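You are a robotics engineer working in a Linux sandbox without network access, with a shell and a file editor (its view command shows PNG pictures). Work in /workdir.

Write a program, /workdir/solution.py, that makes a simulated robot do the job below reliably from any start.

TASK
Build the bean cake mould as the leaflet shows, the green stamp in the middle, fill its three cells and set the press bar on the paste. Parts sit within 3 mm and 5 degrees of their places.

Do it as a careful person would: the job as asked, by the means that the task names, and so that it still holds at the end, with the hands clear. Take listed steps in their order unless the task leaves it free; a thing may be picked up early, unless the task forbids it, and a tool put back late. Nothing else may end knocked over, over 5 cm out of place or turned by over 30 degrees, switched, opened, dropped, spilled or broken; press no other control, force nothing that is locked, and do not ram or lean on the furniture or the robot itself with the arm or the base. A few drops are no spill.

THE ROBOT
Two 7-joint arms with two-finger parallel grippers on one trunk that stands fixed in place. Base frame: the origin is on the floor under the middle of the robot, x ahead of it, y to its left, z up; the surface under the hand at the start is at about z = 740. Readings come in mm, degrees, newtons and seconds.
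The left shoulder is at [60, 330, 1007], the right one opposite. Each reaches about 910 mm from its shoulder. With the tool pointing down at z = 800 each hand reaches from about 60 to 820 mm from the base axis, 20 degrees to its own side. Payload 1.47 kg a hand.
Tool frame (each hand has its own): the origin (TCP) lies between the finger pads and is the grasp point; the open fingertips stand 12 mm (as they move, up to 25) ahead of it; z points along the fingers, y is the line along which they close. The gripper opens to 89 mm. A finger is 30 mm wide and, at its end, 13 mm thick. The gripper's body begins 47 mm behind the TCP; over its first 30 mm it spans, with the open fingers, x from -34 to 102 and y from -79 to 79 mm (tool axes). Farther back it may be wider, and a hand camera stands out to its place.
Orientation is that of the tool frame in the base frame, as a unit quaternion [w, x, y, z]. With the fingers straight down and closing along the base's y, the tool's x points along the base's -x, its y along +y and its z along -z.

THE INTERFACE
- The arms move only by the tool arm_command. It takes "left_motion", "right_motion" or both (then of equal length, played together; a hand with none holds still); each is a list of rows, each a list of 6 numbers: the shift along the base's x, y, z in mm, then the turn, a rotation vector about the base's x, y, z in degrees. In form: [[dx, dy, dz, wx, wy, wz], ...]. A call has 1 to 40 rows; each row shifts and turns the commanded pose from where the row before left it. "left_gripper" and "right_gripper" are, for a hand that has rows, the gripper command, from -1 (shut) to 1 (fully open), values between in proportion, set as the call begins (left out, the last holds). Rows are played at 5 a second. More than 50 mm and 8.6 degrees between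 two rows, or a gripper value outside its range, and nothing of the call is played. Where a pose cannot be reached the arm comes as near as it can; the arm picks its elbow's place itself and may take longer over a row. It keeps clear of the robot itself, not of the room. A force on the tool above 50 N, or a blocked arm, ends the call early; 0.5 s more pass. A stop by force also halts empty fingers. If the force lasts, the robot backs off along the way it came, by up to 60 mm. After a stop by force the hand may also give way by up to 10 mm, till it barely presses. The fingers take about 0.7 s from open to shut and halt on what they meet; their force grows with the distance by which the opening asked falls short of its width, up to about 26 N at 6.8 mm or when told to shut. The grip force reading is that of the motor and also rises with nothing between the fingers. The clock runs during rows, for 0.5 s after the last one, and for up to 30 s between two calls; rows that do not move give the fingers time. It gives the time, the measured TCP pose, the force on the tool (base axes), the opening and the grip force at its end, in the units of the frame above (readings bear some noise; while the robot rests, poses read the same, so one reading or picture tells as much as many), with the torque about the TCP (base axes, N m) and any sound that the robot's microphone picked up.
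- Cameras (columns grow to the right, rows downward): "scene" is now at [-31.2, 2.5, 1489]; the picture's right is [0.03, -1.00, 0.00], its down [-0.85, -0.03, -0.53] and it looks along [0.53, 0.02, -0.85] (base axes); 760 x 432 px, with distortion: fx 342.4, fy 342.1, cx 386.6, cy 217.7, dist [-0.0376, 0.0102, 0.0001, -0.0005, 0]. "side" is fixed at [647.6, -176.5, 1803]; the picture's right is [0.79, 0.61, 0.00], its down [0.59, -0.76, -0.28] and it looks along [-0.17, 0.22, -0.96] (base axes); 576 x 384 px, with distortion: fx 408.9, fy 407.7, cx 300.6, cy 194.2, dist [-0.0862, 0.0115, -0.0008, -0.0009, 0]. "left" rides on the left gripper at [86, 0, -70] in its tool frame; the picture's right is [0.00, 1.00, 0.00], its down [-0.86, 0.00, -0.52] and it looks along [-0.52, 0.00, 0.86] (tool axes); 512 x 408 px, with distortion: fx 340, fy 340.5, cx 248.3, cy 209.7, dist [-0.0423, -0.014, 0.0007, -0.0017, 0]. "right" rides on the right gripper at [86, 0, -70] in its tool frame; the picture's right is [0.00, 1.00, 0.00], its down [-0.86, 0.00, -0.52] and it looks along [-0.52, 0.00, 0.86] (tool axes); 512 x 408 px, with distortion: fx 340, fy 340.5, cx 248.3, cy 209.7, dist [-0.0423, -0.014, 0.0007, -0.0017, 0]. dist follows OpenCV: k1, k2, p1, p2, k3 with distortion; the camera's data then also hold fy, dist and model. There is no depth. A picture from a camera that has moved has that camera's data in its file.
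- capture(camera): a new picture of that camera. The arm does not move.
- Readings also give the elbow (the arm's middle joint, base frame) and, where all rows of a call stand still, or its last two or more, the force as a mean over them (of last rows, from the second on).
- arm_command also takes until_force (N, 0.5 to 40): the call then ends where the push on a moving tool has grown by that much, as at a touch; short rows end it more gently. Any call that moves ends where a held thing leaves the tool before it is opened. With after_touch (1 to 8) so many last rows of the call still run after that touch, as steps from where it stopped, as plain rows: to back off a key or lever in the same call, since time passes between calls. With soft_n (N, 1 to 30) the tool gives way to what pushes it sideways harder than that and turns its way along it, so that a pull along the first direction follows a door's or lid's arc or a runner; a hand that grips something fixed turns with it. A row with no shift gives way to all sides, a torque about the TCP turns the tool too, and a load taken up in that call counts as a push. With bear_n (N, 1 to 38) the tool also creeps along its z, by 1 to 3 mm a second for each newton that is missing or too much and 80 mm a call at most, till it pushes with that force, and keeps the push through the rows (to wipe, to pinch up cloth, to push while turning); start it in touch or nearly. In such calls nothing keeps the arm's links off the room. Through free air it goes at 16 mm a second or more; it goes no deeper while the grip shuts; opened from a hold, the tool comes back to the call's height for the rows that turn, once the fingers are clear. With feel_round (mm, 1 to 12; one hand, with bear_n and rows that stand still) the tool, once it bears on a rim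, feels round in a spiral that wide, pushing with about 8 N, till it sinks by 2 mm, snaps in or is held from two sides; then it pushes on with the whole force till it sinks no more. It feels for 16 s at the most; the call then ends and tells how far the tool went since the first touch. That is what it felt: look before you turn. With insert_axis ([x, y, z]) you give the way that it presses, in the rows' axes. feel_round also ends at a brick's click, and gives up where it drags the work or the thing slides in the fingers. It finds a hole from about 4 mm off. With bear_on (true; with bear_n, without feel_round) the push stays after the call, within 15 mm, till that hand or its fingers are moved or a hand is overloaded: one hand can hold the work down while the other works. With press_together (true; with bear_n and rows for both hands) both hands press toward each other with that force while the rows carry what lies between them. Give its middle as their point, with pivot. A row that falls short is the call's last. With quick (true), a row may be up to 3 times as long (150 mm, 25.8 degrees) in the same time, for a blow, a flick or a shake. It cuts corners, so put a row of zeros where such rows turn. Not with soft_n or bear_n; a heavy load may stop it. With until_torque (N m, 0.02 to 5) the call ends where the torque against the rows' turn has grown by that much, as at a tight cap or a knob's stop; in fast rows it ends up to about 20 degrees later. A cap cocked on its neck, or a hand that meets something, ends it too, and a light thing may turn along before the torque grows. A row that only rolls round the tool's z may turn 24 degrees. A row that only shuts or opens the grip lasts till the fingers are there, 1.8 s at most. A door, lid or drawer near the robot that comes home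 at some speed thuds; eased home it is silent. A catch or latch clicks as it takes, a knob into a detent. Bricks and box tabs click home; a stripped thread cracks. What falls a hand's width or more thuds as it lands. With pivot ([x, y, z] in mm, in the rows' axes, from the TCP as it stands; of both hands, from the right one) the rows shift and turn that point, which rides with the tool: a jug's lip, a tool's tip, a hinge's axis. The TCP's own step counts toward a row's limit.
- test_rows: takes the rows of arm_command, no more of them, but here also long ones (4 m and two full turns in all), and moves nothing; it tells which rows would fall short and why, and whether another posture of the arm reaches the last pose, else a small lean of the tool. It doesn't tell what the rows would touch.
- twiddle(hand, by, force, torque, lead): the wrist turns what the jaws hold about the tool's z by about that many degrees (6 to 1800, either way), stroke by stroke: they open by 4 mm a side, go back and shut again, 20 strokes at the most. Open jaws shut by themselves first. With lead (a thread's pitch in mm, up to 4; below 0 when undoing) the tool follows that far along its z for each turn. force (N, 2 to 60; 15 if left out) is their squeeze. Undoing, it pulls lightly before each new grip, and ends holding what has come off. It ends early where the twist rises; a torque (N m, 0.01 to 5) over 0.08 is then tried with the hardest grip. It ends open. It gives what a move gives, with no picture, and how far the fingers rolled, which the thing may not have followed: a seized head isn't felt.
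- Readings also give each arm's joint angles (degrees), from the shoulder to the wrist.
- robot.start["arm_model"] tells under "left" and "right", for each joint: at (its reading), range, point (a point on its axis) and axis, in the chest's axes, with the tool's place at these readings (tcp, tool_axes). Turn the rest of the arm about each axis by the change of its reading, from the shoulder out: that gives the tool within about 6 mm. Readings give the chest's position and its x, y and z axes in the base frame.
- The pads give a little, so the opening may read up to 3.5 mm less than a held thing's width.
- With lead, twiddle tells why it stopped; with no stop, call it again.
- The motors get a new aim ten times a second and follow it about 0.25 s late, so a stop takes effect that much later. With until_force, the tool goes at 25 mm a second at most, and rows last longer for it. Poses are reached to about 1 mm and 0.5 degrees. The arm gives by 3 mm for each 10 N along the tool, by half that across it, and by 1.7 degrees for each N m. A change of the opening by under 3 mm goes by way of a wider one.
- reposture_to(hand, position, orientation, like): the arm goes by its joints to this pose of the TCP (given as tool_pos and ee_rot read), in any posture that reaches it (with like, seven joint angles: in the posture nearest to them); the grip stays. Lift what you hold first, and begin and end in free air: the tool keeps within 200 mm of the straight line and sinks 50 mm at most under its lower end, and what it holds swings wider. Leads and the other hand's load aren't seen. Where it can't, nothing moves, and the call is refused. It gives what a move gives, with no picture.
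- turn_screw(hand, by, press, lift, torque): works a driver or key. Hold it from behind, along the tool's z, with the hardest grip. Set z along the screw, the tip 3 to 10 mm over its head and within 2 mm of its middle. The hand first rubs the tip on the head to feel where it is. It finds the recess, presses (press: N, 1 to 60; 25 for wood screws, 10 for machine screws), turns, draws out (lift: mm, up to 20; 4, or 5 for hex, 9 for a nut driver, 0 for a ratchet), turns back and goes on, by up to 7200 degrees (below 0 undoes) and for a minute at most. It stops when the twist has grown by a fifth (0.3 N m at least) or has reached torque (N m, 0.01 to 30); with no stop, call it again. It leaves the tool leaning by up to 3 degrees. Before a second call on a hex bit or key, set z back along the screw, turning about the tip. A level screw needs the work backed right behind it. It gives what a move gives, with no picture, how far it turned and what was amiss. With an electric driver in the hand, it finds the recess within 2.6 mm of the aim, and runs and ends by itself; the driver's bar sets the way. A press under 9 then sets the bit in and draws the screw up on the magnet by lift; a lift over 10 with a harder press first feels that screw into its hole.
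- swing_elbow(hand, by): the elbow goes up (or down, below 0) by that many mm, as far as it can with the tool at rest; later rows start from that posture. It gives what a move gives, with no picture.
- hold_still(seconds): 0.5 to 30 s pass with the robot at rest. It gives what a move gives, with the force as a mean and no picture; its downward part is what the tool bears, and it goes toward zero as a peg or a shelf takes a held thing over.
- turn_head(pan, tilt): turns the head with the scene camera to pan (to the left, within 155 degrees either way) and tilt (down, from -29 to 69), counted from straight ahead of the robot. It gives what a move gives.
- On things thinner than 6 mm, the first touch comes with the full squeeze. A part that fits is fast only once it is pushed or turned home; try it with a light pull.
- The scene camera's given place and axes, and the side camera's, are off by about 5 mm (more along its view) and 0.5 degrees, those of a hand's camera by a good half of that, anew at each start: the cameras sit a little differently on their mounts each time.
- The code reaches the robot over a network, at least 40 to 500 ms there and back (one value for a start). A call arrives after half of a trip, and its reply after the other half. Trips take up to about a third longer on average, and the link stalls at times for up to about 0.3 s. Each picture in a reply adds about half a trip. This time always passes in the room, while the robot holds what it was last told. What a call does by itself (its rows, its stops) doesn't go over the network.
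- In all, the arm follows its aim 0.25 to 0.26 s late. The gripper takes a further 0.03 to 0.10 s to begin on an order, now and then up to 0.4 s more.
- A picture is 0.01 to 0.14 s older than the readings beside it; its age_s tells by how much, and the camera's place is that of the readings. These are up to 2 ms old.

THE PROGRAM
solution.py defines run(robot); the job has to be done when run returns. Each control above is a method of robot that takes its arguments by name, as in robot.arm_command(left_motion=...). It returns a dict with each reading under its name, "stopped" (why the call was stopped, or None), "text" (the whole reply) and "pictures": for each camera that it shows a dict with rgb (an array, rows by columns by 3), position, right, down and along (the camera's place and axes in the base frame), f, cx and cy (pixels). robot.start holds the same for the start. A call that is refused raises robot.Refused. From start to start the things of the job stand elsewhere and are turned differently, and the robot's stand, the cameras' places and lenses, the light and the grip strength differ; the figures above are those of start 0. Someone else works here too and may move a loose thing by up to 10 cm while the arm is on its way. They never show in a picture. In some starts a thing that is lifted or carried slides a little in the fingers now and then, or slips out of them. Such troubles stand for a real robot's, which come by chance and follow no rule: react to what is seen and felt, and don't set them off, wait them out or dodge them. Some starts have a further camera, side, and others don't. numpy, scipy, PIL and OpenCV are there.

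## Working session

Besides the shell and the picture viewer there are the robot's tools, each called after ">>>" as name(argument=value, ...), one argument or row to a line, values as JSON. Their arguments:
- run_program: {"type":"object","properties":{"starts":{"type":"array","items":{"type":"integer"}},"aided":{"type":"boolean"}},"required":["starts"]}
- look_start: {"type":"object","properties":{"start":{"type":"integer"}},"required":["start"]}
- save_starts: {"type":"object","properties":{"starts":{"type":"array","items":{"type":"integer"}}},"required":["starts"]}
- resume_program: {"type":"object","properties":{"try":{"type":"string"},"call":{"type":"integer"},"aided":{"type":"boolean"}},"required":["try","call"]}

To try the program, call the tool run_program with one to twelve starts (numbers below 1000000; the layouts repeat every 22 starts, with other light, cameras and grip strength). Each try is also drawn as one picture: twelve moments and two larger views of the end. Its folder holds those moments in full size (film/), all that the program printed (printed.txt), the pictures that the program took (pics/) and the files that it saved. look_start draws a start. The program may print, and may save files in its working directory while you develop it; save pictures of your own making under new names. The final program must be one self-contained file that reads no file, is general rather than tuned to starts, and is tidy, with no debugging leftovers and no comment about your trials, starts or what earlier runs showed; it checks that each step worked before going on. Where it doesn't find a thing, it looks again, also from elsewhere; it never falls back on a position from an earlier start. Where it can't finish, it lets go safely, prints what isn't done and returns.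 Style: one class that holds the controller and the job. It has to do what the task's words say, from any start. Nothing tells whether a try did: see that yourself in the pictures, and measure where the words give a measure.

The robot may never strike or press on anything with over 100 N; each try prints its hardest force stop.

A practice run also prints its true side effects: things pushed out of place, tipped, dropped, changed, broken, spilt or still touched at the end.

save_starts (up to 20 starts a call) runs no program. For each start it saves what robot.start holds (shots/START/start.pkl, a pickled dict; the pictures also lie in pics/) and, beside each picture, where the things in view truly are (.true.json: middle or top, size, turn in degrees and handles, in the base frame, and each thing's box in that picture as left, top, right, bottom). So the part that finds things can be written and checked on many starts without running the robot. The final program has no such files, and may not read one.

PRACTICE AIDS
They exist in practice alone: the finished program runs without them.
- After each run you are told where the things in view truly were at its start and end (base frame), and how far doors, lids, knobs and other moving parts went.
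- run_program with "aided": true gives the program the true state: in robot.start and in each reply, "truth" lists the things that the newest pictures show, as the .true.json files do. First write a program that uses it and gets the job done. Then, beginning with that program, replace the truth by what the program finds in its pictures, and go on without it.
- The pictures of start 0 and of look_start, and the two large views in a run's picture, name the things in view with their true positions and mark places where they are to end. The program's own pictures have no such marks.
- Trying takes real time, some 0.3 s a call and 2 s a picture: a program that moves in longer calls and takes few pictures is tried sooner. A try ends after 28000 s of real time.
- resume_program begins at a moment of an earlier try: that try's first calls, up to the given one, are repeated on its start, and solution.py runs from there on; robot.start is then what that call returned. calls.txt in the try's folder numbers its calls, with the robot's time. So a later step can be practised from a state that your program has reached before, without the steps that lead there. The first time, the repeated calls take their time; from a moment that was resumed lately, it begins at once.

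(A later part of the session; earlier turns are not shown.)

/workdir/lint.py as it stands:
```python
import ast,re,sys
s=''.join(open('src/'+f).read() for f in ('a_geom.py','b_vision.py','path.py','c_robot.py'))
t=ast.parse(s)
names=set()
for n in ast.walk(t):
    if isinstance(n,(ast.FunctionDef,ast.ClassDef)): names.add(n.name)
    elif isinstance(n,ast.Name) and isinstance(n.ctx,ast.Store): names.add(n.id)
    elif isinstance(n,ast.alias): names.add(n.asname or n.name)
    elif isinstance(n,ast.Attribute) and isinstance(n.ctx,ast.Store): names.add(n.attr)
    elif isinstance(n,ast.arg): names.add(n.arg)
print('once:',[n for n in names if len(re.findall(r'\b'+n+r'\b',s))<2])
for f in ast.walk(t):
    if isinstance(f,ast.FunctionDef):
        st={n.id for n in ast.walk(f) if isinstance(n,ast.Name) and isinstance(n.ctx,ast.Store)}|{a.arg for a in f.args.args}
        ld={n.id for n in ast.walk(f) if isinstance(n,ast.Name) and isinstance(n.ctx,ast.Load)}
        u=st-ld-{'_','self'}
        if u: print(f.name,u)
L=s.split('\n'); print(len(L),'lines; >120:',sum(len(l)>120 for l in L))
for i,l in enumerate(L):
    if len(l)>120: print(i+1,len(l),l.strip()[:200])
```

View /workdir/pics/m.png

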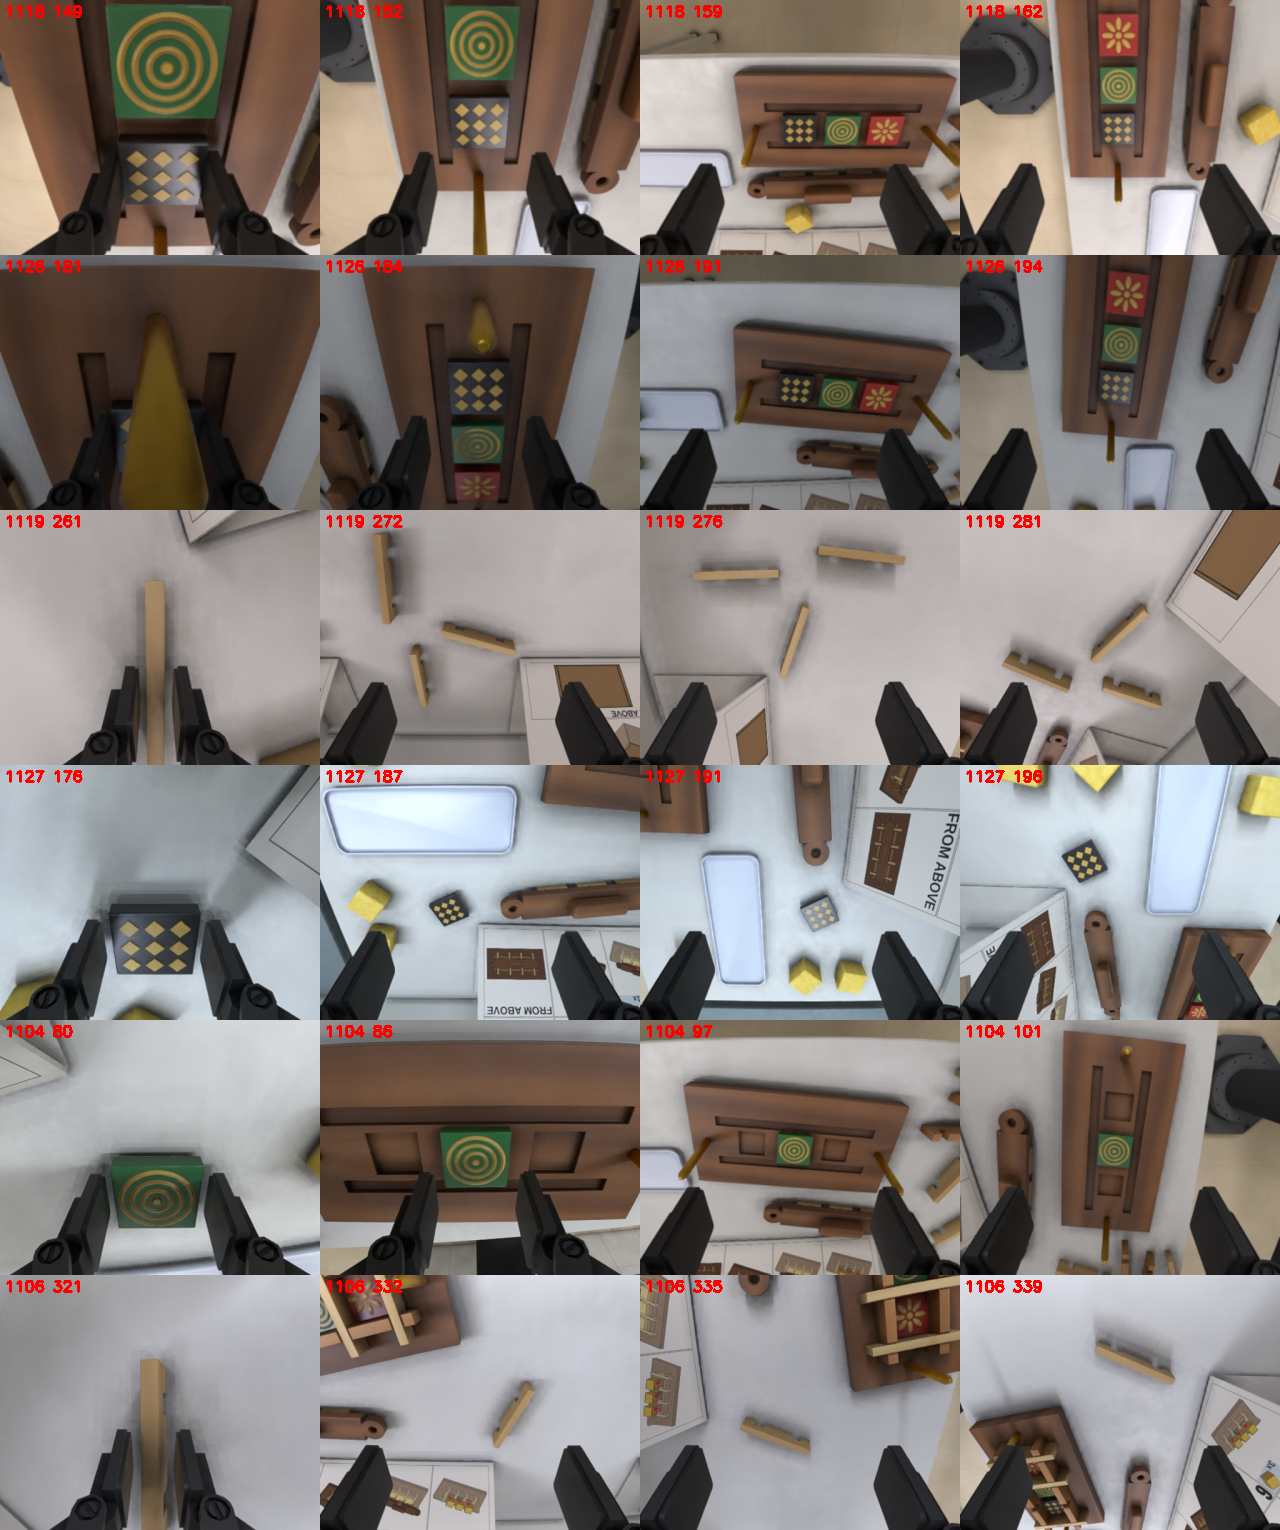

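```bash
cd /workdir && cmp solution.py runs/050_start1127/solution.py && cmp solution.py runs/048_start1092/solution.py && echo "same file as in all 36 tries"; python3 lint.py 2>&1 | tail -3; grep -nE "open\(|pickle|truth|imwrite|imread|np\.load|np\.save|^class |^import|^from" solution.py; echo ---; grep -n "#" solution.py | grep -v -- "-----"; echo ---; cat runs/04[89]_*/printed.txt runs/050_*/printed.txt | sed 's/.*again: //' | sort | uniq -c; grep -l "no longer there" runs/04[89]_*/printed.txt runs/050_*/printed.txt | wc -l
```

```text
same file as in all 36 tries
once: ['__init__']
1713 lines; >120: 0
7:from contextlib import suppress
8:from copy import copy
9:from functools import lru_cache
10:from itertools import chain, islice, product
11:from types import SimpleNamespace
13:import cv2
14:import numpy as np
15:from numpy.linalg import inv, norm
16:from scipy.optimize import least_squares
17:from scipy.spatial.transform import Rotation
878:class Unfinished(Exception):
882:class Setback(Exception):
899:class MouldBuilder:
---
286:RESTING = (5, 5, 0.05, 0.02, 0.02, 5)  # the spread of a pose that can only slide and turn on its support
325:    # The stamps bear gilt patterns. The black one turns grey in glare, so its pattern stands for it.
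562:        spread = np.maximum(spread, (0, 0, 2, 0, 0, 0))  # paste may lie on the tray
850:# In the leaflet's order. The board's x points to the robot's left.
871:WORKPLACE = (-570, 640)  # to the right and left of the board; things beyond belong to other jobs
872:GIVE = (0.2, 0.2, 0.3)  # mm that the arm yields for each newton
873:LEANING = {"slat": (0, 0, 0, 3, 0, 0)}  # further spread of a seated part: a slat can lean in its notches
874:HEIGHT_DOUBT = {"slat": 4.0}  # a held slat shows only its top, so its height is less sure than that of other parts
875:DESCENTS = {"slat": 2}  # a slat that keeps catching can tip a rail over, so the rails are looked at sooner
1023:            view.tool = view.tool @ shift(*np.median(self.offsets[camera], axis=0))  # mounts differ a little
1210:            cost += 10 * abs(tool[0, 0]) * self.near_front_edge(part.pose)  # best a finger between part and edge
---
     10 it is no longer there.
      2 it is not seen in its seat.
      1 it slipped out.
      5 it was not carried over.
      1 it was not lifted.
      1 the hand did not get there.
9
```

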